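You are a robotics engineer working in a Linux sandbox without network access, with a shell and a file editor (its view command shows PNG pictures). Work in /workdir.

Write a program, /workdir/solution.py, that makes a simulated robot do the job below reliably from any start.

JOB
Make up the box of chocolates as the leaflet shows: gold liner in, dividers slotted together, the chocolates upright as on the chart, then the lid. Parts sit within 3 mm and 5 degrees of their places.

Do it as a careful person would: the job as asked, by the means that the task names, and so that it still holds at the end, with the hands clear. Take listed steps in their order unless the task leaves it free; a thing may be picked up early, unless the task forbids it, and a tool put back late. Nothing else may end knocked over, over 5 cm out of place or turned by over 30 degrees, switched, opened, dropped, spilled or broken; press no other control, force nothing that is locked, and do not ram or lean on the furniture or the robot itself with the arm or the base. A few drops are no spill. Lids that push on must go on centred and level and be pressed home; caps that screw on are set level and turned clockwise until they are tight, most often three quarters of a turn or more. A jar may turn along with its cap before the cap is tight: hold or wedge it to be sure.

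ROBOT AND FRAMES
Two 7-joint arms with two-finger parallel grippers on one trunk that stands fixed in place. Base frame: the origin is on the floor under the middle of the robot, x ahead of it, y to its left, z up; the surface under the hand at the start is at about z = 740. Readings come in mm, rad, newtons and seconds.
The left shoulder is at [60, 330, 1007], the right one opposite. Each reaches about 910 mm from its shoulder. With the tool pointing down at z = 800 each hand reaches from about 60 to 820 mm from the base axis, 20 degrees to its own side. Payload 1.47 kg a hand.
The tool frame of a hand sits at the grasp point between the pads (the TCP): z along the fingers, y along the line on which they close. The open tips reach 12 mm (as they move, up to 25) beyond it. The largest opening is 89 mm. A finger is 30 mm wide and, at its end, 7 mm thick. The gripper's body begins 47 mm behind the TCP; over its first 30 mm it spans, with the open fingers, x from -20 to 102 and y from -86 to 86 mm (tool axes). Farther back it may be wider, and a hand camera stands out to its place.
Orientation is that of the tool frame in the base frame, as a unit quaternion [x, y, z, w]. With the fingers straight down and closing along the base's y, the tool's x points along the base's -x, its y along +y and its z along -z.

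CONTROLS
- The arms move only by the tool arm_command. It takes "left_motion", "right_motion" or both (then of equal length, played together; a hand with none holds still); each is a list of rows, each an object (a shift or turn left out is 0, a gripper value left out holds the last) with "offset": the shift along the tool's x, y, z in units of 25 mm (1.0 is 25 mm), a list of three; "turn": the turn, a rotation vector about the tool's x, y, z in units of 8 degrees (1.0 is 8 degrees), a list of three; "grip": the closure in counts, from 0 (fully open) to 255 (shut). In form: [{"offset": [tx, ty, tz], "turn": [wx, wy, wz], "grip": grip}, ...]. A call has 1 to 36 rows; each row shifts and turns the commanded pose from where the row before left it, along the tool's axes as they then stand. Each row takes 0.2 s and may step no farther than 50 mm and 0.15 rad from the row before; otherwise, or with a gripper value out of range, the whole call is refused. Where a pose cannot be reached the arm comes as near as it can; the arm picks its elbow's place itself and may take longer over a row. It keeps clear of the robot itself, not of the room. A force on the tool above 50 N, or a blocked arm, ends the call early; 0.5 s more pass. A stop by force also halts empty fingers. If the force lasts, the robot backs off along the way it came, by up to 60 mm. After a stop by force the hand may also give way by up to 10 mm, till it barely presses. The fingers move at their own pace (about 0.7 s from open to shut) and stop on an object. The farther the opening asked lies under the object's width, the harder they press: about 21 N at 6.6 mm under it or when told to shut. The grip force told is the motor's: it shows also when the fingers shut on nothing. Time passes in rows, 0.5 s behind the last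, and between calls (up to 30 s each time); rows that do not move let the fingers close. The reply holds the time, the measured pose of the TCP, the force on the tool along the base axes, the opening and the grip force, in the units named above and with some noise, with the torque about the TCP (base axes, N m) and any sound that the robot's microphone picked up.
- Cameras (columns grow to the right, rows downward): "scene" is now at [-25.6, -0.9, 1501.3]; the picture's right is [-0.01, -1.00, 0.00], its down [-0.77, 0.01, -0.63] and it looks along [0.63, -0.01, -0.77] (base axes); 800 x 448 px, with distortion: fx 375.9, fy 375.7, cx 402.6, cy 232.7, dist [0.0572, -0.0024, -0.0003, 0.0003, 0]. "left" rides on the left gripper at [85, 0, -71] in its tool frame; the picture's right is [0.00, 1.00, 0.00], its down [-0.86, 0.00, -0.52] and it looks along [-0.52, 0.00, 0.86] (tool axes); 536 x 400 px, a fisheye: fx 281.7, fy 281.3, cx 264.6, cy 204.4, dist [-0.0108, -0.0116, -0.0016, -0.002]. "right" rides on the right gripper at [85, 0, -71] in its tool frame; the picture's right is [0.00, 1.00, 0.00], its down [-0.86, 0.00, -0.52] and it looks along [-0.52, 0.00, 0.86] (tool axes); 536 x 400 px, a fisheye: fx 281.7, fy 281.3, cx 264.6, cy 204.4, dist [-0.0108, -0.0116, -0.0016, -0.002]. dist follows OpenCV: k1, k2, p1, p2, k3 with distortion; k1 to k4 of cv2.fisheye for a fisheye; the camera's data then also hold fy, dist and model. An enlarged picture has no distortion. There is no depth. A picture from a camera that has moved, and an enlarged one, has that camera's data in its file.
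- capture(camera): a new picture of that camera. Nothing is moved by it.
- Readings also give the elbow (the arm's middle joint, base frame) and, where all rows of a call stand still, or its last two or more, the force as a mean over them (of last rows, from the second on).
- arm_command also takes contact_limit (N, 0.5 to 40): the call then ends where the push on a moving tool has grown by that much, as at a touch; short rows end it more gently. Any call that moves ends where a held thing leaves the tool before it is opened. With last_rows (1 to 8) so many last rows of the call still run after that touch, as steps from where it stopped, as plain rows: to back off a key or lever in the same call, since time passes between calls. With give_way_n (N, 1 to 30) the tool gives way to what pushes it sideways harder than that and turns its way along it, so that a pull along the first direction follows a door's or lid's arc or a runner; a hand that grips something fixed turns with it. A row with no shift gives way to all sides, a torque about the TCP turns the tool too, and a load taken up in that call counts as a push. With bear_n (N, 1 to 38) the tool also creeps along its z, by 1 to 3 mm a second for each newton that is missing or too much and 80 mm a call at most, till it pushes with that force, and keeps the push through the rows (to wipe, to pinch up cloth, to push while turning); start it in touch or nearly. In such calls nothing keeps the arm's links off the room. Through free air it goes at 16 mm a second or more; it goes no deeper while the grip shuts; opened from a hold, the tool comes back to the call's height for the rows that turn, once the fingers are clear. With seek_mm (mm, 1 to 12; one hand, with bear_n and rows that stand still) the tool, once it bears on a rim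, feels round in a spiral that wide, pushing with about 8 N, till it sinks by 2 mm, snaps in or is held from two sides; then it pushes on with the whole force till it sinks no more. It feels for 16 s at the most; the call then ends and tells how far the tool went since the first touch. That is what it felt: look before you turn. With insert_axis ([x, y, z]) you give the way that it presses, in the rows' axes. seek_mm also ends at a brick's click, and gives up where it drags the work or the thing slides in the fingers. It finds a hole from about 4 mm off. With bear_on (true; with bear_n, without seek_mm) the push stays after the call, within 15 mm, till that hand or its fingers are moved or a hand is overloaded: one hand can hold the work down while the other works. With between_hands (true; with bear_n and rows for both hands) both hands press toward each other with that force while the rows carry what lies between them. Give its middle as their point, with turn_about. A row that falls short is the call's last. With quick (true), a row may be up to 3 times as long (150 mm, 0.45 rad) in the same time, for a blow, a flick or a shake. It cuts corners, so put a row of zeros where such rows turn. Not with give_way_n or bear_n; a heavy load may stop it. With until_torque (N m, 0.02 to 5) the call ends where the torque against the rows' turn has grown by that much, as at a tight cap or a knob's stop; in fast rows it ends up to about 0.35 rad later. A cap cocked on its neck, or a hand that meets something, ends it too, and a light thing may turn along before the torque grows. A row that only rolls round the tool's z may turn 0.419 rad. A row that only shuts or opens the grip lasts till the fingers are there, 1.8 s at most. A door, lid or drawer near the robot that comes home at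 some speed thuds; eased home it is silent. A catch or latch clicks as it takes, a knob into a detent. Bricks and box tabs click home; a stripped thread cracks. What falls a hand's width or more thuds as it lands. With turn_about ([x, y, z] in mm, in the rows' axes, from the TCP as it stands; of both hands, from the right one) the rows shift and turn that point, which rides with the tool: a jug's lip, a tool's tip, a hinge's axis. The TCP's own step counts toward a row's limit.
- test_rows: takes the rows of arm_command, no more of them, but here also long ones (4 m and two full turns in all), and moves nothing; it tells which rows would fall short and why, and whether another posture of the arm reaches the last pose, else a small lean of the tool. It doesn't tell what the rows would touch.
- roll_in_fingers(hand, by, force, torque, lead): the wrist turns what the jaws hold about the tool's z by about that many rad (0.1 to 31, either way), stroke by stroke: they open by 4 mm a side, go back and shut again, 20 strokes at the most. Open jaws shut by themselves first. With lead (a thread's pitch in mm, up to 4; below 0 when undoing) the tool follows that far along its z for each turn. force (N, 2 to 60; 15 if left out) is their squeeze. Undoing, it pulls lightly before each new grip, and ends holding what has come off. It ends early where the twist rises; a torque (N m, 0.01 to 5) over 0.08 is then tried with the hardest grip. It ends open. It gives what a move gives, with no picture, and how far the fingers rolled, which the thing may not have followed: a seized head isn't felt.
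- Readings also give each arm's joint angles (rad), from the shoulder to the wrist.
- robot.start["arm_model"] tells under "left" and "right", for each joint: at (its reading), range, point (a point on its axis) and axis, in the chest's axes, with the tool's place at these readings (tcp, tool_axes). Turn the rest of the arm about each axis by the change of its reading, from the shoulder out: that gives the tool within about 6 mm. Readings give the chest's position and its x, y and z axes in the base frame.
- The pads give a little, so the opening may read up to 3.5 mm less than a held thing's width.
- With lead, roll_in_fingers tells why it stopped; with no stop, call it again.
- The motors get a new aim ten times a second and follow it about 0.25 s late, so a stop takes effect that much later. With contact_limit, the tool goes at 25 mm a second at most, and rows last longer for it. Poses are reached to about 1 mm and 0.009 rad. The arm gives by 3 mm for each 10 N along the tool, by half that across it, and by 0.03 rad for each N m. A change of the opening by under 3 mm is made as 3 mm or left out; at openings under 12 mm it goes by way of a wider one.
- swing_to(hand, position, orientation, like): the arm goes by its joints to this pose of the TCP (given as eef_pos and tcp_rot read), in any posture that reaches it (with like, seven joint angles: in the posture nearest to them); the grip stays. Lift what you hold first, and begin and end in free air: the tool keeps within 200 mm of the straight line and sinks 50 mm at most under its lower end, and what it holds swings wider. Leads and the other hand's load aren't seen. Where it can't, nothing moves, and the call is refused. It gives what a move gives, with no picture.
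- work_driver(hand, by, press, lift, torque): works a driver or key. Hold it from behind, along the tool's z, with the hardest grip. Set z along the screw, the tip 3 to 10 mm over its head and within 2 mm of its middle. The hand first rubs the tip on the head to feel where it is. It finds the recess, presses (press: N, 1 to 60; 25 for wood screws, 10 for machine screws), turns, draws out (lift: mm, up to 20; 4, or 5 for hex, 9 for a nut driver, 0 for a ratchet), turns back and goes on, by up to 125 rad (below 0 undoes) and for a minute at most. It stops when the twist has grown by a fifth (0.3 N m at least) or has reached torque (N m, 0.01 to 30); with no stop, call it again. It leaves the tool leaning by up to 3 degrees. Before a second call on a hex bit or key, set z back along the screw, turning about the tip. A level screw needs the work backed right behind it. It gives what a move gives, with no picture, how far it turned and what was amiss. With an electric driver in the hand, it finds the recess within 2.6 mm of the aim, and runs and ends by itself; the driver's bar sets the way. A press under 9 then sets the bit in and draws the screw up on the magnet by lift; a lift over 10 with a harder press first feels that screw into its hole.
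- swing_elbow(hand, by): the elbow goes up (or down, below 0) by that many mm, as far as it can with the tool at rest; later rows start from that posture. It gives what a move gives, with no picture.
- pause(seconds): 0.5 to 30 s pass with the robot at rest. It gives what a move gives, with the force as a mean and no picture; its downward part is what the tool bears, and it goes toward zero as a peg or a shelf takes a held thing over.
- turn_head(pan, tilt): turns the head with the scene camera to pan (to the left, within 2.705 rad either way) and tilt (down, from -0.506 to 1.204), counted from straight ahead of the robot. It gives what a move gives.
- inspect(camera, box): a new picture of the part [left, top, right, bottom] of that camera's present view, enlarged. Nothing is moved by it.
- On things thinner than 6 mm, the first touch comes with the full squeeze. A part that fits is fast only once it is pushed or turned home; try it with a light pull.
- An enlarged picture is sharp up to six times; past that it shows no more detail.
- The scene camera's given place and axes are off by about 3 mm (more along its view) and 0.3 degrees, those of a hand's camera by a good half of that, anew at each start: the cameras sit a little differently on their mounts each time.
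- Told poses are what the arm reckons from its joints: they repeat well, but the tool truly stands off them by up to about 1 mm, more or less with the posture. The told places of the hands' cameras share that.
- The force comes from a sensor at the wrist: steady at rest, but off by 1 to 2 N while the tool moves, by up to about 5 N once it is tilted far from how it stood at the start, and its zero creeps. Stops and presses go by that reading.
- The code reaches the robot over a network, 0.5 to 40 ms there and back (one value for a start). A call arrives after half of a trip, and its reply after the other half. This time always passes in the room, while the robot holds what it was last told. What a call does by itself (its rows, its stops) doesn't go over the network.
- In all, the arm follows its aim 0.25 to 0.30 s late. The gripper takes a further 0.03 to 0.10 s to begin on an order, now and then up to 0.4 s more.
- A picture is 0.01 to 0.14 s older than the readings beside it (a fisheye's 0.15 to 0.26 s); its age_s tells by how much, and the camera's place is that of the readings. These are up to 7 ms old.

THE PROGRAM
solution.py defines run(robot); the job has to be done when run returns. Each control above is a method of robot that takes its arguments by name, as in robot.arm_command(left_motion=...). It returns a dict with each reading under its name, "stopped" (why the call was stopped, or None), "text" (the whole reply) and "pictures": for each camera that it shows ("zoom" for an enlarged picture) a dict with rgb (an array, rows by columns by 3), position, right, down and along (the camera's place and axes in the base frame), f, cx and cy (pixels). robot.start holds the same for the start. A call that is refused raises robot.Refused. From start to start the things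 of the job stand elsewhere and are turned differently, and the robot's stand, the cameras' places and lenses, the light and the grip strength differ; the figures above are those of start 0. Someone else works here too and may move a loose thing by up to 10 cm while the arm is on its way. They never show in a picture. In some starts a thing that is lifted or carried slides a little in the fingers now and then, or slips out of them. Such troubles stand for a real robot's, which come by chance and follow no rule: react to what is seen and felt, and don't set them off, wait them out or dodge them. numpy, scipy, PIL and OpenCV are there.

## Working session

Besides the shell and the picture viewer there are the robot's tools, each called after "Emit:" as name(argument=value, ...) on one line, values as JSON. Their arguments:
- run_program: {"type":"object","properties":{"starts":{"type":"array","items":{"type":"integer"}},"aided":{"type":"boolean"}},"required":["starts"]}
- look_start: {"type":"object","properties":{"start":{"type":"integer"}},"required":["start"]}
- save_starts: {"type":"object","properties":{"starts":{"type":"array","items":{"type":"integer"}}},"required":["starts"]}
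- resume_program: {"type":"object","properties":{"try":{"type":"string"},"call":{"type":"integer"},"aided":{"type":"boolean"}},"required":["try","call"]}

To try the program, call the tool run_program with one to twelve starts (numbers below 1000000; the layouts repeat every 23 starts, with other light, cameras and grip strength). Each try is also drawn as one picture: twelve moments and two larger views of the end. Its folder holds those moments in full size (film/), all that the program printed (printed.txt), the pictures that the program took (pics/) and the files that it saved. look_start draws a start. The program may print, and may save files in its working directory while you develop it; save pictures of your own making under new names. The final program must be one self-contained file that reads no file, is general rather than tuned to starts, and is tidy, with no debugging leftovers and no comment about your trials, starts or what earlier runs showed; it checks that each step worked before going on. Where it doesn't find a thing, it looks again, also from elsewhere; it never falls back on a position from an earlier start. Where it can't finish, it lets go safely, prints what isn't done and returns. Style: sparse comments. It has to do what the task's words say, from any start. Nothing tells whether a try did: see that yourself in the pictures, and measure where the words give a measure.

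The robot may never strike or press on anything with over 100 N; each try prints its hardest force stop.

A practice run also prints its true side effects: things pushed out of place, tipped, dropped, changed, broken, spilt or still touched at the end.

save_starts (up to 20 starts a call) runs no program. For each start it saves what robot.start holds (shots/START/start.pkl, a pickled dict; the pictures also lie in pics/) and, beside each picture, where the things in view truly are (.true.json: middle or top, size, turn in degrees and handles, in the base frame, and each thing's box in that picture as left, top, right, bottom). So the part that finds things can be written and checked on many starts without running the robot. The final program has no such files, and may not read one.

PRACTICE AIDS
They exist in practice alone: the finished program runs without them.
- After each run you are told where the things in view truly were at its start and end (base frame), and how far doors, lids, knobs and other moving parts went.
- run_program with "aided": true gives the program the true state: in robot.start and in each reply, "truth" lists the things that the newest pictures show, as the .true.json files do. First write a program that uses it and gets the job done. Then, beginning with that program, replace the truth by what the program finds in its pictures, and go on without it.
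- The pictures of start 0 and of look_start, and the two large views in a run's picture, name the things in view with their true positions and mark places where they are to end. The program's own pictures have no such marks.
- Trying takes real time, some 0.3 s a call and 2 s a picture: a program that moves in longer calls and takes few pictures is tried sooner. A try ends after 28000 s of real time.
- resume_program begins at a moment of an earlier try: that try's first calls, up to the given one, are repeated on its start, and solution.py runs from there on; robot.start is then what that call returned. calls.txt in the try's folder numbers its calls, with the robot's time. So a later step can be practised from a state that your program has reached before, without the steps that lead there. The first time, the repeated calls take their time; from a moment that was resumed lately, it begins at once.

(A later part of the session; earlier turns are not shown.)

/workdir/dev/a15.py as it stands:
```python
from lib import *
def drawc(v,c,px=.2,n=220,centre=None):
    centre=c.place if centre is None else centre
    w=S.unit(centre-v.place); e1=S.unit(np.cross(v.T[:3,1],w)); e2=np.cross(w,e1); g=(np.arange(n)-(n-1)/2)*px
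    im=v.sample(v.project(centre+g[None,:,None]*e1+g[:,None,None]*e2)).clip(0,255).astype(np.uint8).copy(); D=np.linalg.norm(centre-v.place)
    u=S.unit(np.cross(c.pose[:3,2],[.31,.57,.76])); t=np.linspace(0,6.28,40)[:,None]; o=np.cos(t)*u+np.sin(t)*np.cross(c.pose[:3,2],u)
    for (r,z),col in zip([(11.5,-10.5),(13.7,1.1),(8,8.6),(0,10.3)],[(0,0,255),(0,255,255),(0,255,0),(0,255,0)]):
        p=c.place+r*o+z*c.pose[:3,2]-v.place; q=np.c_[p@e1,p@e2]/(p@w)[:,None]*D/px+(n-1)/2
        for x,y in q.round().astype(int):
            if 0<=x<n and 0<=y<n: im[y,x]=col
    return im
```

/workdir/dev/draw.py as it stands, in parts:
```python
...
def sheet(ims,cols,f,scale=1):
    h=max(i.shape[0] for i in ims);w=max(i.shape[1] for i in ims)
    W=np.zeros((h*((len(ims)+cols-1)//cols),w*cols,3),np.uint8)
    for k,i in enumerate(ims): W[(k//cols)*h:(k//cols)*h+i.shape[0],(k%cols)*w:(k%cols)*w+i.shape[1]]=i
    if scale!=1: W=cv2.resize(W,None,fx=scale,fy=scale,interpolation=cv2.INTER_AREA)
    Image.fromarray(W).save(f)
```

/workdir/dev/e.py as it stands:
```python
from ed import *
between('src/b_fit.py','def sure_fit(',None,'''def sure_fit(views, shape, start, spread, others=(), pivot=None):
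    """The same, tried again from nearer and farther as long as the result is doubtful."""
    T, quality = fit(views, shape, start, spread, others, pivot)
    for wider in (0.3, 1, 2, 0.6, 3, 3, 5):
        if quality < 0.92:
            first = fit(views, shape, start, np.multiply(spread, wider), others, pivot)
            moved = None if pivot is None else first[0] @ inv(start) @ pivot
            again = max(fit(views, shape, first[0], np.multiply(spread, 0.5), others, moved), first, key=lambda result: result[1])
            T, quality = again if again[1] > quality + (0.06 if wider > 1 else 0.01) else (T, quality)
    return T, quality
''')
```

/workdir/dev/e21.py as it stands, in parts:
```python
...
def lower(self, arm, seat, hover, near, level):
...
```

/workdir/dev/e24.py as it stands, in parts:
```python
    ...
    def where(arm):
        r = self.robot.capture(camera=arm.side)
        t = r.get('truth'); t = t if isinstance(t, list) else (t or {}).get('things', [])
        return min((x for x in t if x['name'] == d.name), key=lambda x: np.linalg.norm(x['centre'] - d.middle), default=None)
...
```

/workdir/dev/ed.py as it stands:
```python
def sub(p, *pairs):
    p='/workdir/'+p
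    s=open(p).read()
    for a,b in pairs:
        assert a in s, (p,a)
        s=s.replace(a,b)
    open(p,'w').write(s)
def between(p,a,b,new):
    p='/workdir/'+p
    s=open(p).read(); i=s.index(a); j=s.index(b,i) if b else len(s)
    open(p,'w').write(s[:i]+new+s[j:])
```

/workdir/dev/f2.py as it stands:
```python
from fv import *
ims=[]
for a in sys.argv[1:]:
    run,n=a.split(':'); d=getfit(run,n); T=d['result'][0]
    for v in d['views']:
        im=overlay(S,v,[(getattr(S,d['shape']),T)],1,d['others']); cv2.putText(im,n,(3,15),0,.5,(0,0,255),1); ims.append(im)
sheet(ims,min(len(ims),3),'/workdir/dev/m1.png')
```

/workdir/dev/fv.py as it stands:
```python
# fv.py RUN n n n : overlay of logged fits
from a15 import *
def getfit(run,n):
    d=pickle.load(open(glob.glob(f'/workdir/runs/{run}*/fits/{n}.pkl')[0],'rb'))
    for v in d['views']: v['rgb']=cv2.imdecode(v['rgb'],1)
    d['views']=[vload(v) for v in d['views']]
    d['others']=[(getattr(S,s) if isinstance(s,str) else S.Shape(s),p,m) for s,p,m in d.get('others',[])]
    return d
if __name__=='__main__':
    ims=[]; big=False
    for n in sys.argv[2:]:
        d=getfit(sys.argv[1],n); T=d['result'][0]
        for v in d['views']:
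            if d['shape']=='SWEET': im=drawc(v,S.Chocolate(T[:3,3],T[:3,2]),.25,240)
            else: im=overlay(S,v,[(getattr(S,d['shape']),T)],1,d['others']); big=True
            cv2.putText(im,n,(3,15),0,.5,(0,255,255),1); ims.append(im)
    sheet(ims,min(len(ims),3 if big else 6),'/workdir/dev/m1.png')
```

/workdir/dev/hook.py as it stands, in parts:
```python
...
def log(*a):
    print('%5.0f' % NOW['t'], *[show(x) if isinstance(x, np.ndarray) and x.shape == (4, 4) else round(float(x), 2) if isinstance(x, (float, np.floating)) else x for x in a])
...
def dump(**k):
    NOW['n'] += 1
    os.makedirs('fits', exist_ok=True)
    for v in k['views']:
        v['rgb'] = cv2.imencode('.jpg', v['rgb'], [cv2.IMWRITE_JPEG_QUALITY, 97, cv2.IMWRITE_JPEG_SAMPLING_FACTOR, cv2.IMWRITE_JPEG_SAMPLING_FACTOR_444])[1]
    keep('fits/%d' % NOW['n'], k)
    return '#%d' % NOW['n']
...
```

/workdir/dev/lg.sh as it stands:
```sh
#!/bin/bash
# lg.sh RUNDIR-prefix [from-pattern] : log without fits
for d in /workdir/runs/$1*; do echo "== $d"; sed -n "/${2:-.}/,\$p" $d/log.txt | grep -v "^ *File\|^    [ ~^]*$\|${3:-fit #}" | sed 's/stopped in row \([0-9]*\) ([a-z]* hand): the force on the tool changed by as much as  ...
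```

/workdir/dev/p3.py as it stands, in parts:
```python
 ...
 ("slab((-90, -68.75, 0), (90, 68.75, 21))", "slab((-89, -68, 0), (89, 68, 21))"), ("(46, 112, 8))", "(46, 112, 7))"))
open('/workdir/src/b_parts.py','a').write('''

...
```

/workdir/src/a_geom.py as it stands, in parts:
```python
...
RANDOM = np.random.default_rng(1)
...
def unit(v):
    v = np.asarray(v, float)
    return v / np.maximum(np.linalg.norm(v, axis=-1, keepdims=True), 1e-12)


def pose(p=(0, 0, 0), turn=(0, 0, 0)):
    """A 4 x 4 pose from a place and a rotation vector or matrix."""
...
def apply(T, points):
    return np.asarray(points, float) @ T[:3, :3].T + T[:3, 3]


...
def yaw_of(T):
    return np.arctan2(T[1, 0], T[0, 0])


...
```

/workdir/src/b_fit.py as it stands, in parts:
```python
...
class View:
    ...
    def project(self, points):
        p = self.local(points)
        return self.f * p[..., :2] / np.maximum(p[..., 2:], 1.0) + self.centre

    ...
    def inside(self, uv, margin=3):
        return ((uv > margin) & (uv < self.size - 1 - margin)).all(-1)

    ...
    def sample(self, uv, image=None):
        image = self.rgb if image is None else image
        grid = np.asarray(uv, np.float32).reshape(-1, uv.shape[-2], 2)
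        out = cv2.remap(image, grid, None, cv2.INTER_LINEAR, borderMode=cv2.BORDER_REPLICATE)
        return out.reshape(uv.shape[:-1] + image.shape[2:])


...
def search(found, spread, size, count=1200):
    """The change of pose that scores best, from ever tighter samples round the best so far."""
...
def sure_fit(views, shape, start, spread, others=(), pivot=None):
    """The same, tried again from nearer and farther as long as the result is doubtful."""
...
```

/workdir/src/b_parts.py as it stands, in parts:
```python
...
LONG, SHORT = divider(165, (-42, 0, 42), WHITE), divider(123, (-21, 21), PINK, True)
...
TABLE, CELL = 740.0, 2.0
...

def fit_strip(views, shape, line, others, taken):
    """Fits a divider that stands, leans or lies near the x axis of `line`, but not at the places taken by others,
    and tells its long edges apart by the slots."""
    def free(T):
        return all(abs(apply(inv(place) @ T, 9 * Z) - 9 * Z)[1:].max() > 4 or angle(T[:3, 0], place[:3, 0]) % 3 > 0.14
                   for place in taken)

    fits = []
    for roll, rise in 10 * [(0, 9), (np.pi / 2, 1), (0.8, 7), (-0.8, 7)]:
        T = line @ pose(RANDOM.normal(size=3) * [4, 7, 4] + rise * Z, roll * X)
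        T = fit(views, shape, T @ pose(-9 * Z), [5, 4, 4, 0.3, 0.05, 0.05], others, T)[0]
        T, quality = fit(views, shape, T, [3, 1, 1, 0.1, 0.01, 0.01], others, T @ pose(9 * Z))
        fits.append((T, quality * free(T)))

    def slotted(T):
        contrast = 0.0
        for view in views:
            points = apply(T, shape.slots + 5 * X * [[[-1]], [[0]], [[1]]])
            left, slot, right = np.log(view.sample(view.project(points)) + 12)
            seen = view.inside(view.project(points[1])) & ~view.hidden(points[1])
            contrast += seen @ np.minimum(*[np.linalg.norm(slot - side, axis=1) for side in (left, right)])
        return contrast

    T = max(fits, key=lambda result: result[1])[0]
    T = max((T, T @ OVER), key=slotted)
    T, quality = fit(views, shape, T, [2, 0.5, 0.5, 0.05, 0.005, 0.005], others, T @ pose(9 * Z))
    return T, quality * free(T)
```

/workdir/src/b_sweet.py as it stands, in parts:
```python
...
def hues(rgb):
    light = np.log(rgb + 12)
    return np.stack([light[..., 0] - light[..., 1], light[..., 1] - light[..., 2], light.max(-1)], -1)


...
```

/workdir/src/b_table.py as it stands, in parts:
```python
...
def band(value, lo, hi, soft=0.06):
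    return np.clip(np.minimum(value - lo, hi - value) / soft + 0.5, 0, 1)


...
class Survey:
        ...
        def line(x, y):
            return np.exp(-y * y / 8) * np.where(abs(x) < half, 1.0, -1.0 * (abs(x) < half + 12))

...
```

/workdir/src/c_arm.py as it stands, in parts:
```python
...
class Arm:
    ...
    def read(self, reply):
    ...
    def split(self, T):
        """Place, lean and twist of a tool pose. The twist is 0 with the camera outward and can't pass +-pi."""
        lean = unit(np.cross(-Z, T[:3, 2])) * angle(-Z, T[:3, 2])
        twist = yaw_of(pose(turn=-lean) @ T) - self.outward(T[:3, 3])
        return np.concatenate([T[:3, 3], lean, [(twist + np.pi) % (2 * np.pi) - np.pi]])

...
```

```bash
cd /workdir/dev && python3 e.py && cat > t7.py <<'E'
# refit logged sure_fits matching a pattern; print those that differ
from fv import *
import re
pat,qmax=sys.argv[2],float(sys.argv[3]); n_all=0
for f in sorted(glob.glob(f'/workdir/runs/{sys.argv[1]}*/log.txt')):
    run=f.split('/')[-2]
    for l in open(f):
        m=re.search(r'fit #(\d+) (\w+ \w+) .* q ([\d.]+)',l)
        if m and re.search(pat,m[2]) and m[2].split()[1].isupper() and float(m[3])<=qmax:
            d=getfit(run,m[1]); sh=getattr(S,d['shape']); n_all+=1
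            T,q=S.sure_fit(d['views'],sh,d['T'],d['spread'],d['others'],d['pivot'])
            dev=lambda A,B:abs(S.apply(A,sh.corners)-S.apply(B,sh.corners)).max()
            if dev(T,d['result'][0])>1.5 or q<0.8: print(run,m[1],m[2],'old q',m[3],'moved %.1f'%dev(d['T'],d['result'][0]),'new q %.2f moved %.1f'%(q,dev(d['T'],T)),flush=True)
print(n_all)
E
time python3 t7.py 04 'see_load LINER|see_load LID|see_load BOX' 1.0 | grep -v "041_start142 \(1[0-9]\|2[0-9]\|8\) "
```

```text
040_start128 178 see_load LID old q 0.8 moved 1.9 new q 0.85 moved 1.7
040_start130 182 see_load LID old q 0.85 moved 5.9 new q 0.93 moved 7.3
040_start133 178 see_load LID old q 0.89 moved 2.7 new q 0.88 moved 0.8
040_start137 6 see_load LINER old q 0.7 moved 5.6 new q 0.98 moved 4.3
040_start137 179 see_load LID old q 0.85 moved 2.6 new q 0.88 moved 1.7
040_start139 170 see_load LID old q 0.96 moved 4.1 new q 0.93 moved 2.2
041_start142 6 see_load LINER old q 0.83 moved 18.2 new q 0.94 moved 1.5
120
real	1m24.553s
user	2m45.198s
sys	0m1.483s
```

```bash
cd /workdir/dev && ./lg.sh 041_start140 'DROP' 'fit #[0-9]* \(see_\|confirm\)\|trim\|elbow\|lowered\|stop ' | cut -c1-150 | head -70
```

```text
== /workdir/runs/041_start140
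  129 DROP at row 24 of 29
  136   TROUBLE the long divider slipped in the fingers
  147 look_round 12 box [ 451.57 -119.38  738.48] [-0.04  0.11 89.91] board [744.73 -70.6  739.97] [-0.   -0.    0.03]
  147 fit_divider long divider
  160    fit #12 strip 60 s
  160   seek [ 750.58 -334.91  752.94] -90.0 0.6 -> [ 761.19 -322.78  757.84] [-90.1   66.36] 0.72
  181    fit #13 strip 32 s
  181   seek [ 517.75 -152.97  760.71] 66.72 0.57 -> [ 525.64 -158.53  765.28] [ 73.81 157.39] 0.56
  198    fit #14 strip 40 s
  198   seek [ 779.14 -330.96  759.93] 90.0 0.54 -> [ 781.35 -331.76  760.4 ] [90.07 80.35] 1.0
  198   TRUE [([542.0, -161.0, 741.0], None)]
  214    fit #15 locate LONG [-0.4  -0.28  0.04] [-0.02 -0.01 -0.17] q 0.62
  214   TROUBLE the long divider is not where it was
  227 look_round 12 box [ 451.57 -119.38  738.48] [-0.04  0.11 89.91] board [744.73 -70.6  739.97] [-0.   -0.    0.03]
  227 fit_divider long divider [ 772.48 -331.77  758.89]
  238    fit #16 strip 44 s
  238   seek [ 750.58 -334.91  752.94] -90.0 0.6 -> [ 724.98 -329.84  764.84] [-89.87  39.14] 0.74
  258    fit #17 strip 51 s
  258   seek [ 517.75 -152.97  760.71] 66.72 0.55 -> [ 527.21 -160.05  757.78] [73.35 23.31] 0.55
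  275    fit #18 strip 49 s
  275   seek [ 779.14 -330.96  759.93] 90.0 0.53 -> [ 780.44 -325.48  759.97] [ 90.02 136.79] 0.7
  290    fit #19 strip 72 s
  290   seek [ 700.1  -315.15  759.94] 86.0 0.39 -> [ 715.91 -324.95  779.51] [90.14 22.38] 0.56
  290   TRUE [([542.0, -161.0, 741.0], None)]
  306    fit #20 locate LONG [ 0.39 -0.49 -0.06] [-0.03  0.01  0.08] q 0.77
  311    fit #21 locate LONG [0.71 0.03 0.13] [-0.39 -0.09 -0.05] q 0.64
  311   TROUBLE the long divider is not where it was
  325 look_round 12 box [ 451.57 -119.38  738.48] [-0.04  0.11 89.91] board [744.73 -70.6  739.97] [-0.   -0.    0.03]
  325 fit_divider long divider [ 730.17 -330.22  757.8 ]
  337    fit #22 strip 71 s
  337   seek [ 750.58 -334.91  752.94] -90.0 0.6 -> [ 760.6  -336.92  758.92] [-89.62  66.71] 0.59
  360    fit #23 strip 68 s
  360   seek [ 517.75 -152.97  760.71] 66.72 0.55 -> [ 524.62 -157.84  768.39] [ 73.2  156.65] 0.57
  379    fit #24 strip 70 s
  379   seek [ 779.14 -330.96  759.93] 90.0 0.53 -> [ 781.22 -328.85  758.11] [ 89.6  140.19] 0.83
  395    fit #25 strip 79 s
  395   seek [ 696.15 -323.06  759.94] 88.0 0.39 -> [ 719.46 -330.57  763.42] [90.14  0.18] 0.98
  395   TRUE [([542.0, -161.0, 741.0], None)]
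  416    fit #26 locate LONG [0.11 0.16 0.06] [ 0.27 -0.02 -0.08] q 1.0
  420    fit #27 locate LONG [ 0.25 -0.32 -0.15] [0.03 0.03 0.11] q 1.0
  428   picked right w 2.0 N 19.9 split [ 0.    0.   -0.   -1.57] stretch 585 turn None
  476   confirm [0.78 0.17 1.14] 1.0
  476 fit_divider long divider [ 719.92 -329.99  752.94]
  486    fit #32 locate LONG [ 15.82 -30.88  -0.1 ] [ 0.18 -0.01 -0.03] q 0.77
  490    fit #33 locate LONG [ 6.54 -0.09  0.88] [-0.22  0.58  0.17] q 0.57
  490   TROUBLE the long divider is not where it was
  501 look_round 12 box [ 452.   -120.59  740.09] [-0.09  0.23 89.75] board [744.73 -70.6  739.97] [-0.   -0.    0.03]
  501 fit_divider long divider [ 689.07 -345.86  752.84]
  511    fit #34 locate LONG [ 11.49 -30.57   0.93] [3.83 0.28 0.31] q 0.55
  511   TROUBLE the long divider is not where it was
  522 look_round 12 box [ 452.   -120.59  740.09] [-0.09  0.23 89.75] board [744.73 -70.6  739.97] [-0.   -0.    0.03]
  522 fit_divider long divider [ 720.58 -334.91  752.94]
  532    fit #35 locate LONG [ 16.19 -31.48  -0.3 ] [ 0.1  -0.1   0.22] q 0.57
  532   TROUBLE the long divider is not where it was
  543 look_round 12 box [ 452.   -120.59  740.09] [-0.09  0.23 89.75] board [744.73 -70.6  739.97] [-0.   -0.    0.03]
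  543 fit_divider long divider [ 720.58 -334.91  752.94]
  555    fit #36 strip 46 s
  555   seek [ 719.92 -329.99  752.94] -89.91 0.6 -> [ 716.42 -328.84  767.14] [-89.05  17.32] 0.53
  575    fit #37 strip 64 s
  575   seek [ 763.33 -307.25  759.93] 90.0 0.11 -> [ 755.01 -314.51  779.74] [90.55 71.49] 0.69
  595    fit #38 strip 64 s
  595   seek [ 503.24 -124.72  764.35] 89.92 0.1 -> [ 517.82 -126.95  774.67] [ 89.86 166.26] 0.57
  613    fit #39 strip 64 s
  613   seek [ 383.34 -110.56  753.97] 89.88 0.08 -> [391.07 -94.54 755.76] [89.82  7.42] 0.71
  613   TRUE [([542.0, -161.0, 741.0], None)]
  628    fit #40 locate LONG [14.33 -9.62  0.59] [-0.36  0.3  -0.18] q 0.63
  628   TROUBLE the long divider is not where it was
  641 look_round 12 box [ 452.   -120.59  740.09] [-0.09  0.23 89.75] board [744.73 -70.6  739.97] [-0.   -0.    0.03]
  641 fit_divider long divider [392.23 -94.48 746.84]
```

```bash
cd /workdir/dev && cat sv.py && python3 f2.py 041_start140:13
```

```text
from fv import *
SH={'box':S.BOX,'liner':S.LINER,'lid':S.LID,'rack':S.RACK,'long divider':S.LONG,'short divider':S.SHORT,'chocolate':S.SWEET}
def getsv(run,n):
    d=data(run,'survey%s'%n); sv=S.Survey([vload(v) for v in d['views']]); sv.furnish(d['board'])
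    things=[S.Thing(SH[nm],T,nm) for nm,T,p in d['things']]
    return sv,things,d
def mapim(sv):
    return np.ascontiguousarray(np.uint8(np.clip(sv.rgb,0,255))[::-1,::-1])
def mpx(p):
    i,j=S.cells(p); return int(S.MAP.shape[1]-1-j),int(S.MAP.shape[0]-1-i)
if __name__=='__main__':
    sv,things,d=getsv(sys.argv[1],sys.argv[2]); parts=[t for t in things if t.shape is not S.SWEET]
    im=cv2.resize(mapim(sv),None,fx=2,fy=2)
    bl=sv.blobs(parts)
    for p in bl:
        c=sv.seen_at(p,sv.ground[S.cells(p)]+14)-3.5*S.Z
        view=max(sv.views,key=lambda v: np.minimum(v.project(c),v.size-v.project(c)).min())
        f=S.fit_chocolate([view],c,[3,3,.5],S.Z,.15,200)
        x,y=mpx(p); cv2.circle(im,(2*x,2*y),16,(0,255,0) if f.quality>2.9 else (0,0,255),1)
        if f.quality>1.5: print(c.round(),f.kind,f.place.round(),round(f.quality,2))
    Image.fromarray(im[150:800,200:1200]).save('m1.png')
```

View /workdir/dev/m1.png

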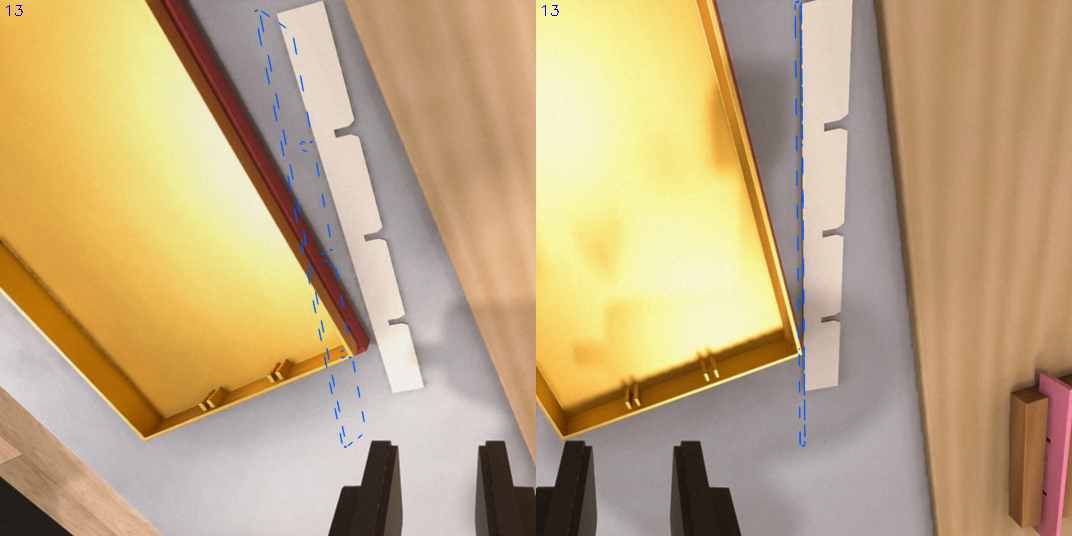

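```bash
cd /workdir/runs && for d in 03[2-9]* 040*; do if grep -q "divider slipped\|divider is not in the" $d/log.txt && ! grep -q DROP $d/log.txt; then echo "== $d $(grep -c TROUBLE $d/log.txt) $(grep -h 'made up\|Not done\|Error' $d/log.txt | cut -c1-60)"; grep -B1 -A12 "divider slipped" $d/log.txt | grep "picked\|slipped\|seek" | cut -c1-130 | head -6; fi; done; ls | cut -c1-3 | uniq -c | tr '\n' ' '
```

```text
== 033_start105 0 
  120 LOST 2 the long divider slipped in the fingers [430.5  -0.5 854.7] 0.0 (array([ 30.98,  20.57, -82.5 ]), 0)
  137   picked right w 1.9 N 23.3 split [ 0.    0.01 -0.   -1.5 ] stretch 567 turn None
  168   picked right w 1.9 N 23.0 split [ 0.    0.01 -0.   -1.49] stretch 567 turn None
  411 LOST 11 the long divider slipped in the fingers [ 522.5 -132.7  856.1] 0.0 (array([-45.35, -35.2 , -84.52]), 0)
  428   picked right w 1.9 N 23.3 split [ 0.    0.   -0.   -1.47] stretch 446 turn None
  461   picked right w 1.9 N 23.0 split [-0.01 -0.02  0.   -1.47] stretch 439 turn None
== 033_start109 0 UnboundLocalError: cannot access local variable 'arm' where 
    raise Trouble(f'the {self.load.name} slipped in the fingers')
<run_path>.Trouble: the long divider slipped in the fingers
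== 033_start112 0 
  113 LOST 2 the long divider slipped in the fingers [ 549.2 -177.8  858.6] 0.0 (array([-52.  , -47.87, -70.49]), 93)
  137   picked right w 1.9 N 24.8 split [-0.   -0.    0.    1.57] stretch 394 turn None
  181   picked right w 1.9 N 24.6 split [-0.    0.    0.    1.57] stretch 395 turn None
== 033_start114 0 
  130 LOST 2 the long divider slipped in the fingers [ 669.6 -330.5  807.5] 0.0 (array([ -0.41,  -8.35, -20.55]), 90)
  146   picked right w 1.9 N 20.4 split [-0.   -0.    0.    1.49] stretch 565 turn None
  186   picked right w 1.9 N 20.1 split [-0.   -0.    0.    1.49] stretch 565 turn None
  376 LOST 10 the short divider slipped in the fingers [ 575.8 -227.7  813.5] 0.0 (array([ -1.74, -19.74, -19.53]), 90)
  392   picked right w 1.9 N 20.7 split [ 0.    0.   -0.    1.48] stretch 473 turn None
  426   picked right w 1.9 N 20.9 split [-0.   -0.    0.    1.48] stretch 472 turn None
== 035_start109 7 Not done, as there is no room to lay the divider down: a lon
  125   TROUBLE the long divider slipped in the fingers
  148   seek [ 665.67 -232.24  752.85] -90.0 0.6 -> [ 662.56 -228.65  761.2 ] [-89.81  88.45] 0.95
== 036_start121 2 The box is made up.
  295   TROUBLE the short divider slipped in the fingers
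  316   seek [ 609.27 -230.49  752.94] -89.68 0.6 -> [ 609.49 -230.62  762.61] [-89.65   0.39] 1.0
  341   picked right w 2.0 N 24.5 split [ 0.    0.01 -0.    1.4 ] stretch 485 turn None
== 039_start130 11 Not done, as the short divider doesn't go home: a short divi
  296   TROUBLE the short divider slipped in the fingers
  321   seek [ 577.59 -228.2   759.97] 90.0 0.65 -> [ 570.75 -230.13  762.43] [88.83 90.71] 0.83
  337   seek [ 559.39 -230.53  752.97] -90.92 0.6 -> [ 570.71 -230.06  762.18] [-91.08  89.84] 0.81
  352   seek [ 644.77 -220.3   759.96] 90.0 0.41 -> [ 656.71 -220.07  758.81] [88.94 94.29] 0.54
  363   seek [ 526.21 -224.25  759.97] 90.0 0.4 -> [ 522.46 -214.54  757.82] [ 88.98 119.2 ] 0.65
  553   TROUBLE the short divider slipped in the fingers
      1 002       1 004       3 005       1 006       1 007       1 008       1 009       1 010       1 011      11 012      11 013       6 014       1 015       1 016       1 017       1 018       1 019       1 020       1 021       3 022       2 023       3 024      12 025       2 026       3 027       2 028       1 029       1 030       2 031       4 032       4 033       1 034       4 035       6 036       2 037       1 038      12 039      12 040      12 041 
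```

```bash
cd /workdir/runs && for d in 041*; do echo "== $d"; grep "DROP\|  seek\|TRUE\|GAVE\|confirm" $d/log.txt | awk '/DROP/{printf "%s | ",$0; n=0; next} /seek/{s=$0; k++; next} /TRUE/{ if(n==0){sub(/.*->/,"",s); t=$0; sub(/.*TRUE/,"",t); gsub(/, None|\.0/,"",t); printf "%s %s (%d)",s,t,k}; n++; k=0; next} /confirm/{if(n)print " OK seeks " n; n=0} /GAVE/{print " GAVE UP " n}' | sed 's/ DROP at row//; s/  */ /g' | cut -c1-150; echo; done | grep -v "^$"
```

```text
== 041_start140
 129 24 of 29 | [ 781.35 -331.76 760.4 ] [90.07 80.35] 1.0 [([542, -161, 741])] (3) OK seeks 3
 [391.07 -94.54 755.76] [89.82 7.42] 0.71 [([542, -161, 741])] (4) GAVE UP 11
== 041_start141
 147 12 of 15 | [ 619.29 -330.19 762.89] [89.88 0.18] 1.0 [([643, -296, 769])] (2) OK seeks 1
 [ 740.1 -379.99 752.88] [96.21 83.97] 0.67 [([642, -296, 769])] (4) GAVE UP 11
== 041_start142
 368 18 of 19 | [519.62 111.75 772.91] [67.1 88.54] 0.96 [([520, 112, 772])] (1) OK seeks 1
 579 0 of 20 | [ 618.21 -329.97 762.28] [-89.86 0.14] 0.99 [([619, -330, 762])] (1) OK seeks 1
 705 2 of 19 | [ 595.12 -324.71 760.72] [-89.9 89.3] 0.95 [([596, -325, 761])] (1) OK seeks 1
 835 0 of 18 | [ 564.55 -329.56 761.24] [89.88 90.1 ] 0.92 [([565, -330, 761])] (4) OK seeks 1
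 1014 0 of 20 | [ 525.47 -330.43 762.95] [-89.71 0.09] 1.0 [([526, -331, 762])] (1) OK seeks 1
== 041_start143
 131 2 of 14 | [ 695.31 -178.17 769.68] [-89.39 0.18] 1.0 [([695, -178, 769])] (4) OK seeks 1
 284 3 of 14 | [ 709.71 -184.95 762.62] [90.93 73.56] 0.47 [([646, -161, 766])] (4) OK seeks 2
 588 4 of 16 | [ 600.35 -135.94 754.81] [71.4 71.5] 0.66 [([603, -147, 772])] (4) GAVE UP 13
== 041_start144
 128 1 of 14 | [ 702.18 -229.06 763.02] [-90.5 17.75] 1.0 [([700, -230, 762])] (1) OK seeks 1
 239 1 of 15 | [ 661.57 -230.07 762.59] [89.37 86.02] 0.92 [([661, -230, 761])] (1) OK seeks 6
 652 14 of 16 | [447.2 -25.44 766.07] [ 4.98 89.81] 0.91 [([448, -26, 765])] (1) GAVE UP 6
== 041_start145
 131 0 of 17 | [ 702.37 -279.93 763.24] [-89.83 19.74] 0.96 [([699, -280, 762])] (1) OK seeks 1
 249 0 of 17 | [ 669.1 -279.43 762.78] [-89.9 0.08] 0.98 [([669, -280, 762])] (1) OK seeks 1
 356 10 of 16 | [475.8 -93.97 746.61] [31.4 94.16] 0.92 [([476, -94, 745])] (1) OK seeks 5
 760 14 of 16 | [394.97 -53.7 773.43] [3.44 0.07] 1.0 [([395, -54, 773]), ([573, 6, 749])] (2) OK seeks 1
 [451.86 -22. 755.43] [90.35 15.54] 0.89 [([573, 6, 749])] (2) 1857 5 of 8 | GAVE UP 0
== 041_start146
 138 2 of 17 | [ 745.87 -228.08 770.02] [-90.04 16.92] 0.99 [([743, -228, 769])] (1) OK seeks 1
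 258 2 of 17 | [ 716.41 -229.31 769.06] [-90.04 0.55] 1.0 [([716, -229, 769])] (1) OK seeks 1
 380 13 of 16 | [433. -29.79 774.55] [10.49 0.11] 0.91 [([433, -30, 773])] (1) OK seeks 1
 473 2 of 16 | [ 715.65 -203.76 768.82] [ 89.85 160.76] 0.7 [([640, -206, 761])] (4) GAVE UP 11
== 041_start147
 148 2 of 17 | [ 748.33 -280.33 760.89] [-90.12 0.66] 0.96 [([749, -280, 762])] (1) OK seeks 1
 264 13 of 17 | [483.21 -61.53 760.66] [87.72 89.57] 0.92 [([484, -61, 761])] (1) OK seeks 1
 401 11 of 16 | [516.53 -72.56 764.22] [26.73 80.64] 1.0 [([518, -72, 764])] (1) OK seeks 1
 533 0 of 16 | [ 656.43 -279.37 761.16] [-91.03 0.32] 1.0 [([657, -280, 762])] (1) OK seeks 1
 633 9 of 16 | [ 622.57 -266.79 766.38] [-91.52 14.56] 0.63 [([523, -94, 748])] (4) GAVE UP 13
== 041_start148
 134 0 of 12 | [ 650.71 -230.23 763.54] [-89.98 0.6 ] 0.93 [([650, -230, 762])] (1) OK seeks 1
 240 0 of 12 | [ 619.47 -230.82 762.71] [-89.97 0.33] 0.95 [([619, -230, 762])] (1) OK seeks 1
 344 2 of 16 | [ 588.8 -230.42 770.18] [-91.01 0.44] 0.93 [([589, -230, 769])] (1) OK seeks 1
 446 10 of 16 | [ 571.56 -127.33 755.94] [ 33.75 135.61] 0.88 [([571, -127, 755])] (1) GAVE UP 1
== 041_start149
 175 2 of 14 | [ 709.81 -176.3 756.52] [-90.19 82.47] 0.95 [([708, -180, 761])] (1) OK seeks 11
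 1244 2 of 14 | [ 678.04 -180.53 762.18] [-90.7 88.33] 0.93 [([678, -181, 761])] (1) OK seeks 4
 1667 1 of 16 | [ 640.01 -178.7 763.05] [-90.59 0.17] 1.0 [([640, -179, 762])] (1) OK seeks 1
 1772 0 of 16 | [ 609.92 -180.72 751.74] [ 89.67 179.16] 0.74 [([601, -180, 761])] (4) GAVE UP 13
== 041_start150
 132 10 of 16 | [ 493.45 -111.49 757.57] [87.67 0.41] 0.96 [([494, -111, 757])] (2) OK seeks 1
 255 0 of 17 | [ 619.38 -279.1 762.34] [-89.64 0.31] 1.0 [([620, -280, 762])] (1) OK seeks 1
 359 10 of 16 | [ 450.92 -104.21 747.52] [35.87 94.1 ] 0.92 [([452, -104, 747])] (1) GAVE UP 13
== 041_start151
 140 27 of 29 | [451.88 -24.75 766.1 ] [83.4 7.17] 0.95 [([452, -24, 765])] (1) OK seeks 1
 241 20 of 29 | [ 644.73 -365.03 752.73] [89.54 13.86] 0.52 [([484, -125, 767])] (4) GAVE UP 13
```

```bash
cd /workdir/dev && cat > st.py <<'E'
# list logged strip fits with truth: is the stray in view, error
from fv import *
import re
def cases(pref):
    for f in sorted(glob.glob(f'/workdir/runs/{pref}*/log.txt')):
        run=f.split('/')[-2]; L=open(f).read().split('\n'); pend=[]; first=True
        for l in L:
            if 'DROP' in l: first=True; pend=[]
            m=re.search(r'fit #(\d+) strip',l)
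            if m: pend.append(m[1])
            if '  TRUE' in l:
                t=[np.array(x[0]) for x in eval(l.split('TRUE')[1])]
                for n in pend: yield run,n,t,first
                pend=[]; first=False
if __name__=='__main__':
    out=[]
    for run,n,t,first in cases(sys.argv[1]):
        if len(t)!=1: continue
        d=getfit(run,n); T,q=d['result']; t=t[0]
        seen=sum(bool(v.inside(v.project(t),40)) for v in d['views'])
        e=np.linalg.norm(S.apply(T,9*S.Z)-t)
        out.append((run,n,t,first,seen,e,q,np.linalg.norm((d['line'][:2,3]-t[:2]))))
        if first and e>5 and seen>=2: print(run,n,d['shape'],t,'line',d['line'][:3,3].round(),'err %.0f q %.2f'%(e,q),len(d['views']))
    pickle.dump(out,open('strips.pkl','wb')); print(len(out))
E
python3 st.py 041
```

```text
041_start140 13 LONG [ 542. -161.  741.] line [ 518. -153.  761.] err 29 q 0.56 2
041_start141 12 LONG [ 643. -296.  769.] line [ 652. -331.  753.] err 41 q 0.78 2
041_start141 13 LONG [ 643. -296.  769.] line [ 625. -339.  760.] err 42 q 1.00 2
041_start142 69 SHORT [ 565. -330.  761.] line [ 613. -323.  760.] err 14 q 0.48 2
041_start143 12 LONG [ 695. -178.  769.] line [ 775. -145.  781.] err 89 q 0.69 2
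041_start143 14 LONG [ 695. -178.  769.] line [ 788. -236.  748.] err 110 q 0.59 2
041_start143 27 LONG [ 646. -161.  766.] line [ 696. -197.  760.] err 68 q 0.47 2
041_start143 45 SHORT [ 603. -147.  772.] line [ 640. -181.  753.] err 41 q 0.71 2
041_start143 47 SHORT [ 603. -147.  772.] line [ 587. -119.  748.] err 21 q 0.66 2
041_start146 39 SHORT [ 640. -206.  761.] line [ 659. -230.  753.] err 18 q 0.62 2
041_start146 40 SHORT [ 640. -206.  761.] line [ 684. -220.  760.] err 42 q 0.66 2
041_start147 56 SHORT [523. -94. 748.] line [502. -94. 760.] err 14 q 0.60 2
041_start149 14 LONG [ 708. -180.  761.] line [ 699. -181.  753.] err 6 q 0.95 2
041_start149 101 SHORT [ 601. -180.  761.] line [ 589. -181.  760.] err 22 q 0.00 2
041_start149 104 SHORT [ 601. -180.  761.] line [ 637. -181.  760.] err 13 q 0.74 2
041_start151 22 LONG [ 484. -125.  767.] line [ 485. -136.  745.] err 12 q 0.62 2
041_start151 24 LONG [ 484. -125.  767.] line [483. -89. 765.] err 25 q 0.64 2
426
```

```bash
cd /workdir/dev && cat > f4.py <<'E'
from fv import *
ims=[]
for a in sys.argv[1:]:
    run,n=a.split(':'); d=getfit('041_start'+run if len(run)==3 else run,n)
    for v in d['views']:
        im=np.uint8(v.rgb.clip(0,255)); im=cv2.resize(im,None,fx=.62,fy=.62,interpolation=cv2.INTER_AREA); cv2.putText(im,a,(3,15),0,.5,(0,0,255),1); ims.append(im)
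sheet(ims,4,'/workdir/dev/m1.png')
E
python3 f4.py 141:12 143:27 143:47 146:39 147:56 149:101 151:22 151:24
```

```text
(no output)
```

View /workdir/dev/m1.png

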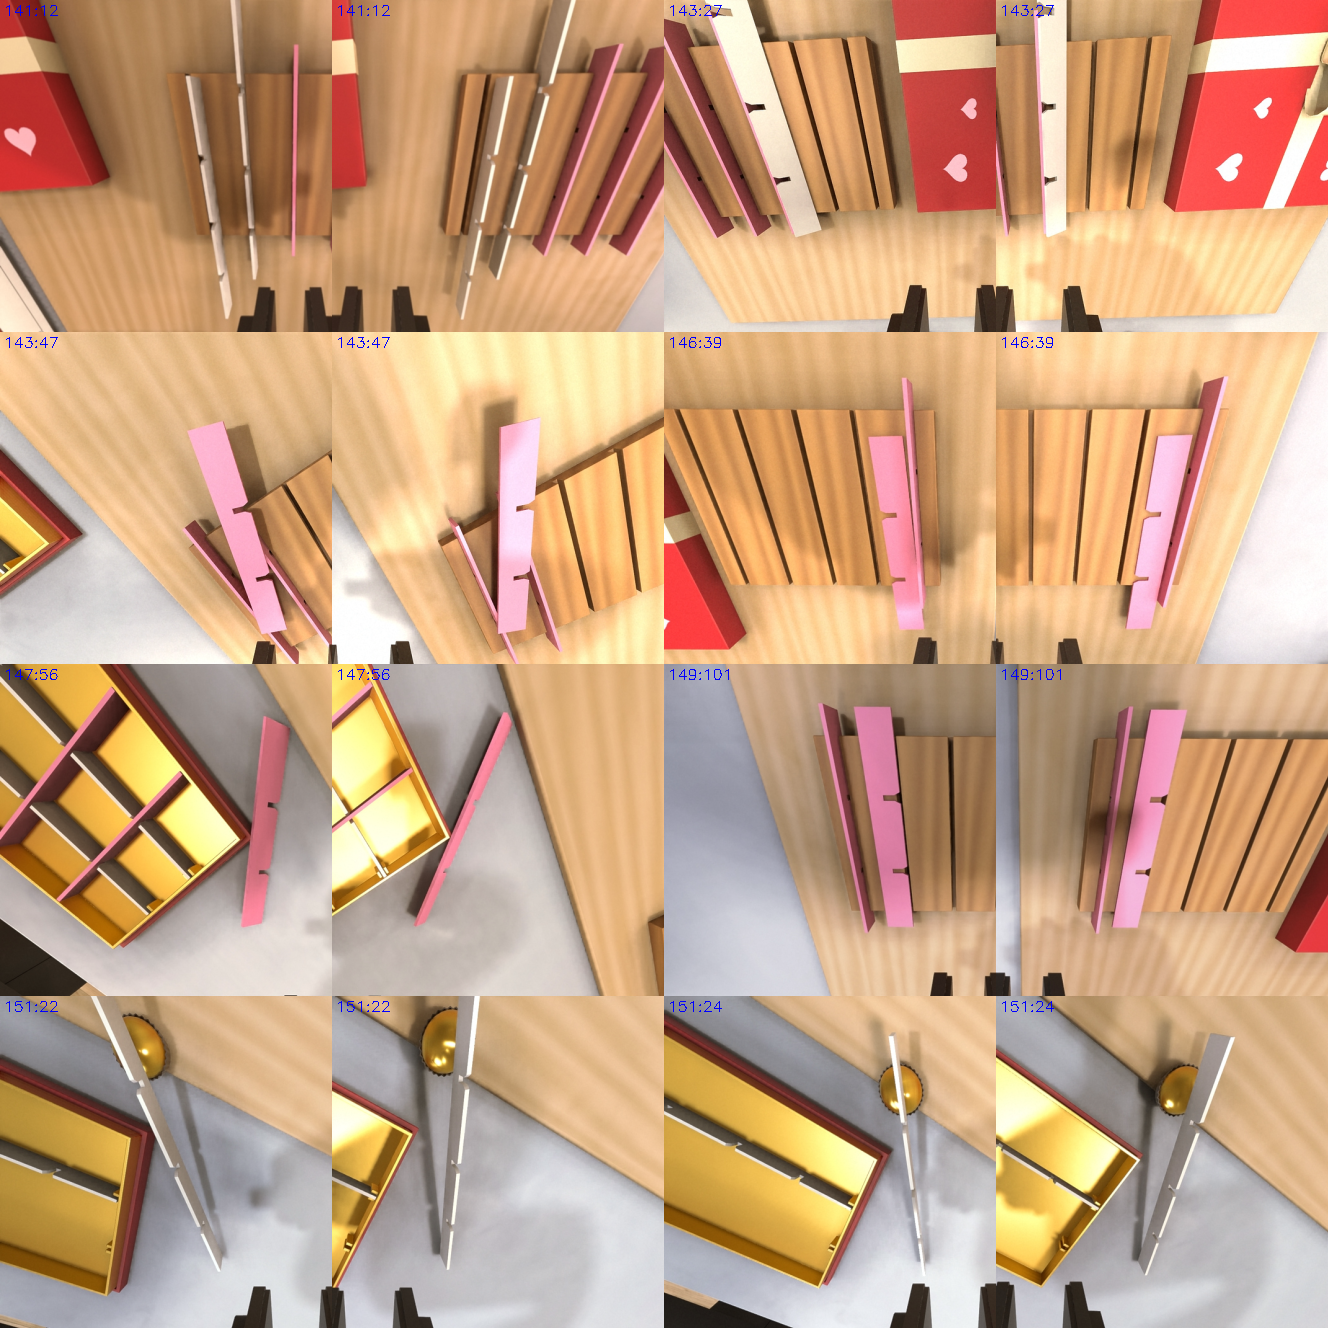

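```bash
cd /workdir && sed -n 1,75p src/b_sweet.py
```

```text
# ---------------------------------------------------------------- the pose and kind of a chocolate

# Colours as (log red/green, log green/blue, log brightness beside its surroundings), with their spreads.
BROWN, CREAM = ((0.27, 0.25, -0.72), (0.11, 0.12, 0.36)), ((0.13, 0.25, 0.15), (0.08, 0.11, 0.3))
GLARE, BLEACHED = ((0.13, 0.11, -0.25), (0.07, 0.07, 0.3)), ((0.0, 0.05, 0.2), (0.07, 0.08, 0.2))
DOMES = {'raspberry': (((1.15, 0.03, 0.0), (0.27, 0.14, 0.4)), 0.1), 'white': (CREAM, 0.0),
         'green tea': (((-0.1, 0.75, -0.1), (0.11, 0.17, 0.4)), 0.0), 'dark': (BROWN, 0.3),
         'gold foil': (((0.3, 1.0, 0.0), (0.11, 0.24, 0.5)), 0.05),
         'strawberry': (((0.52, -0.06, 0.1), (0.13, 0.13, 0.35)), 0.2)}
KINDS = list(DOMES)
HEIGHT = 21.0
FAINT_EDGE, RARE_COLOUR, SURE = 0.06, 0.4, 2.9


def hues(rgb):
    light = np.log(rgb + 12)
    return np.stack([light[..., 0] - light[..., 1], light[..., 1] - light[..., 2], light.max(-1)], -1)


def density(colours, middle, spread):
    return np.exp(-0.5 * (((colours - np.float32(middle)) / np.float32(spread)) ** 2).sum(-1)) / (15.75 * np.prod(spread))


def density_like(colours, samples):
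    """How common each colour is among the samples, or among these in shadow."""
    cell = np.array([0.028, 0.028, 0.12])
    counts = np.zeros((72, 72, 32))
    index = np.clip((colours.reshape(-1, 3) + [0.4, 0.5, 2.4]) / cell, 0, np.array(counts.shape) - 1)
    for shade, share in ((0, 0.6), (3, 0.27), (5, 0.13)):
        at = np.maximum(np.rint(index[samples.ravel()]).astype(int) - [0, 0, shade], 0)
        np.add.at(counts, tuple(at.T), share / max(len(at), 1) / cell.prod())
    return ndimage.map_coordinates(ndimage.gaussian_filter(counts, 1.0), index.T, order=1).reshape(samples.shape)


@functools.cache
def outlines(depth):
    """For each angle (3 degrees apart) between a chocolate's axis and the way to the camera, as complex numbers:
    its whole outline, that of the part in front (dome or cup), and where the second stands apart from the first."""
    circle = np.exp(2j * np.pi * np.arange(40) / 40)
    cup = [(11.5, -10.5), (14.0, 1.1)]
    dome = [(12.85 * np.cos(a), 2.5 + 7.8 * np.sin(a)) for a in np.radians(np.arange(-10, 90, 10))]

    def hull(rings, a):
        r, z = np.array(rings).T[..., None]
        x, y = r * circle.real, r * circle.imag
        p = (x * np.cos(a) + z * np.sin(a) + 1j * y) * depth / (depth + x * np.sin(a) - z * np.cos(a))
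        p = p.ravel()[cv2.convexHull(np.float32([p.real.ravel(), p.imag.ravel()]).T.copy(), returnPoints=False)[:, 0]]
        p = np.append(p, p[0])
        way = np.append(0, np.cumsum(abs(np.diff(p))))
        return np.interp(np.linspace(0, way[-1], 48, endpoint=False), way, p)

    angles = np.radians(np.arange(0, 181, 3))
    whole = np.array([hull(cup + dome, a) for a in angles])
    front = np.array([hull(dome if a < np.pi / 2 else cup, a) for a in angles])
    side = unit_complex(np.roll(whole, -1, 1) - whole)[:, None]
    inside = ((front[:, :, None] - whole[:, None]) * side.conj()).imag.min(2)
    return whole, front, np.clip(inside / 1.5, 0, 1)


def unit_complex(z):
    return z / np.maximum(abs(z), 1e-9)


class Patch:
    """The part of a picture round a chocolate, seen straight on, with its edges and colours."""
    PIXEL, SIZE = 0.4, 140

    def __init__(self, view, centre):
        self.place, self.depth = view.place, np.linalg.norm(centre - view.place)
        along = unit(centre - view.place)
        right = unit(np.cross(view.T[:3, 1], along))
        self.axes = np.stack([right, np.cross(along, right), along], 1)
        grid = (np.arange(self.SIZE) - (self.SIZE - 1) / 2) * self.PIXEL
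```

```bash
cd /workdir/dev && cat > e.py <<'E'
from ed import *
s=open('/workdir/src/b_parts.py').read(); i=s.index('def fit_strip(')
open('/workdir/src/b_parts.py','w').write(s[:i].rstrip()+'\n')
open('/workdir/src/b_vstrip.py','w').write('''

# ---------------------------------------------------------------- a divider that has strayed

def likeness(view, shape):
    """How much each pixel looks like a divider: pink, or whiter than what lies beside it."""
    rgb = cv2.GaussianBlur(view.rgb, (0, 0), 1.0)
    red, yellow, _ = np.moveaxis(hues(rgb), -1, 0)
    if shape is SHORT:
        return np.float32(band(red, 0.2, 1.0, 0.1) * band(yellow, -0.6, 0.04, 0.08))
    blue = np.log(rgb[..., 2] + 12)
    raised = blue - ndimage.grey_opening(blue, int(view.f / 6))
    return np.float32(np.clip(raised / 0.2 - 0.2, 0, 1) * band(red, -0.2, 0.2, 0.1) * band(yellow, -0.2, 0.24, 0.1))


def strip_lines(views, shape, near, sweep):
    """Lines in space, round a pose and turned from it by up to sweep, that have the divider's colour in all pictures."""
    half, maps = shape.hi[0], [likeness(view, shape) for view in views]
    steps = np.append(np.linspace(4 - half, half - 4, 14), [-half - 8, half + 8])
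    weights = np.append(np.full(14, 1 / 14), [-0.1, -0.1])

    def points(lines):
        yaw, rise = lines[:, 3] + yaw_of(near), lines[:, 4]
        along = np.stack([np.cos(yaw) * np.cos(rise), np.sin(yaw) * np.cos(rise), np.sin(rise)], 1)
        return (lines[:, :3] + near[:3, 3] * [1, 1, 0])[:, None] + steps[:, None] * along[:, None]

    def score(lines, blur):
        spots, least, count = points(lines), 1.0, 0
        for view, image in zip(views, maps):
            uv, width = view.project(spots), blur * view.f / 200
            seen = view.inside(uv)
            image = 0.8 * cv2.GaussianBlur(cv2.dilate(image, np.ones((int(2 * width) | 1,) * 2)), (0, 0), width / 2) \\
                + 0.2 * cv2.GaussianBlur(image, (0, 0), view.f / 50)
            least, count = np.minimum(least, np.where(seen, view.sample(uv, image), 1)), count + seen
        return np.where(count > 1, least, 0.4 * least * count) @ weights - (spots[..., 2].min(1) < TABLE - 3)

    def apart(lines, values, distance, count):
        ends, kept = points(lines)[:, [0, 13]], []
        while len(kept) < count and values.max() > 0.3:
            kept.append(values.argmax())
            way, along = ends - ends[kept[-1]], unit(np.diff(ends[kept[-1]], axis=0)[0])
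            way -= 0.85 * (way @ along)[..., None] * along
            values = np.where(np.linalg.norm(way * [1, 1, 0.5], axis=2).max(1) < distance, 0, values)
        return lines[kept]

    lines = RANDOM.uniform([-70, -70, TABLE, -sweep, -0.3], [70, 70, TABLE + 50, sweep, 0.3], (30000, 5))
    for blur, count in ((8, 60), (5, 40), (3, 25), (1.5, 12), (1, 6)):
        best = apart(lines, score(lines, blur), 10, count)
        if not len(best):
            return []
        jitter = RANDOM.normal(size=(20000, 5)) * RANDOM.random((20000, 1)) * blur * [1.5, 1.5, 1.5, 0.012, 0.02]
        lines = np.vstack([best, RANDOM.choice(best, 20000) + jitter])
    return [pose(spots[:14].mean(0), (line[3] + yaw_of(near)) * Z) @ pose(turn=-line[4] * Y) for line, spots in zip(best, points(best))]
''')
E
python3 e.py; cat > b1.py <<'E'
from fv import *
ims=[]
for a in sys.argv[1:]:
    run,n=a.split(':'); d=getfit('041_start'+run,n); sh=getattr(S,d['shape'])
    t0=time.time(); L=S.strip_lines(d['views'],sh,d['line'],0.5)
    t=d['truth']; t=t if isinstance(t,list) else t['things']
    print(a,'%.1fs'%(time.time()-t0),[x['centre'] for x in t if x['name']==d['shape'].lower()+' divider'],'\n    ',[l[:3,3].round().tolist() for l in L])
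    for v in d['views']:
        im=cv2.cvtColor(np.uint8(S.likeness(v,sh)*255),cv2.COLOR_GRAY2RGB)
        for k,l in enumerate(L):
            p=v.project(S.apply(l,np.outer([-1,1],sh.hi[0]*S.X))).astype(int); cv2.line(im,tuple(p[0]),tuple(p[1]),(255,0,0) if k<2 else (0,255,0),2)
        im=cv2.resize(im,None,fx=.5,fy=.5,interpolation=cv2.INTER_AREA); cv2.putText(im,a,(3,15),0,.5,(0,255,255),1); ims.append(im)
sheet(ims,4,'/workdir/dev/m1.png')
E
python3 b1.py 141:12 143:27 143:47 146:39 147:56 140:13 151:22 151:24 2>&1 | sed 's/\.0//g'
```

```text
141:12 1s [[619, -330, 762], [643, -296, 769]] 
     [[643, -298, 775], [619, -327, 770], [625, -301, 738], [642, -292, 770], [634, -298, 798], [640, -262, 774]]
143:27 0.9s [[646, -161, 766], [455, -1, 755]] 
     [[640, -189, 741], [645, -194, 758], [645, -189, 760], [647, -196, 766], [645, -185, 765], [644, -194, 764]]
143:47 0.9s [[580, -182, 762], [610, -181, 762], [603, -147, 772]] 
     [[595, -149, 771], [598, -147, 764], [585, -176, 782], [579, -179, 770], [600, -147, 758], [589, -179, 779]]
146:39 0.9s [[628, -230, 762], [640, -206, 761], [393, -1, 755]] 
     [[637, -205, 765], [639, -205, 775], [635, -210, 761], [636, -208, 769], [633, -203, 752], [636, -209, 761]]
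147:56 0.9s [[523, -94, 748], [452, -44, 755], [452, -3, 755]] 
     [[523, -93, 750], [521, -97, 744], [517, -97, 755], [512, -97, 763], [525, -89, 758], [520, -102, 737]]
140:13 0.9s [[719, -330, 762], [542, -161, 741]] 
     [[542, -159, 742], [543, -163, 751], [541, -158, 742], [546, -163, 745], [538, -166, 752], [537, -155, 749]]
151:22 0.9s [[484, -125, 767], [443, -11, 755]] 
     [[475, -131, 774], [473, -127, 760], [467, -130, 742], [477, -136, 759], [460, -124, 743], [472, -125, 767]]
151:24 0.9s [[484, -125, 767], [443, -11, 755]] 
     [[485, -124, 777], [501, -71, 741], [491, -68, 755], [498, -70, 745], [503, -76, 743], [494, -69, 765]]
```

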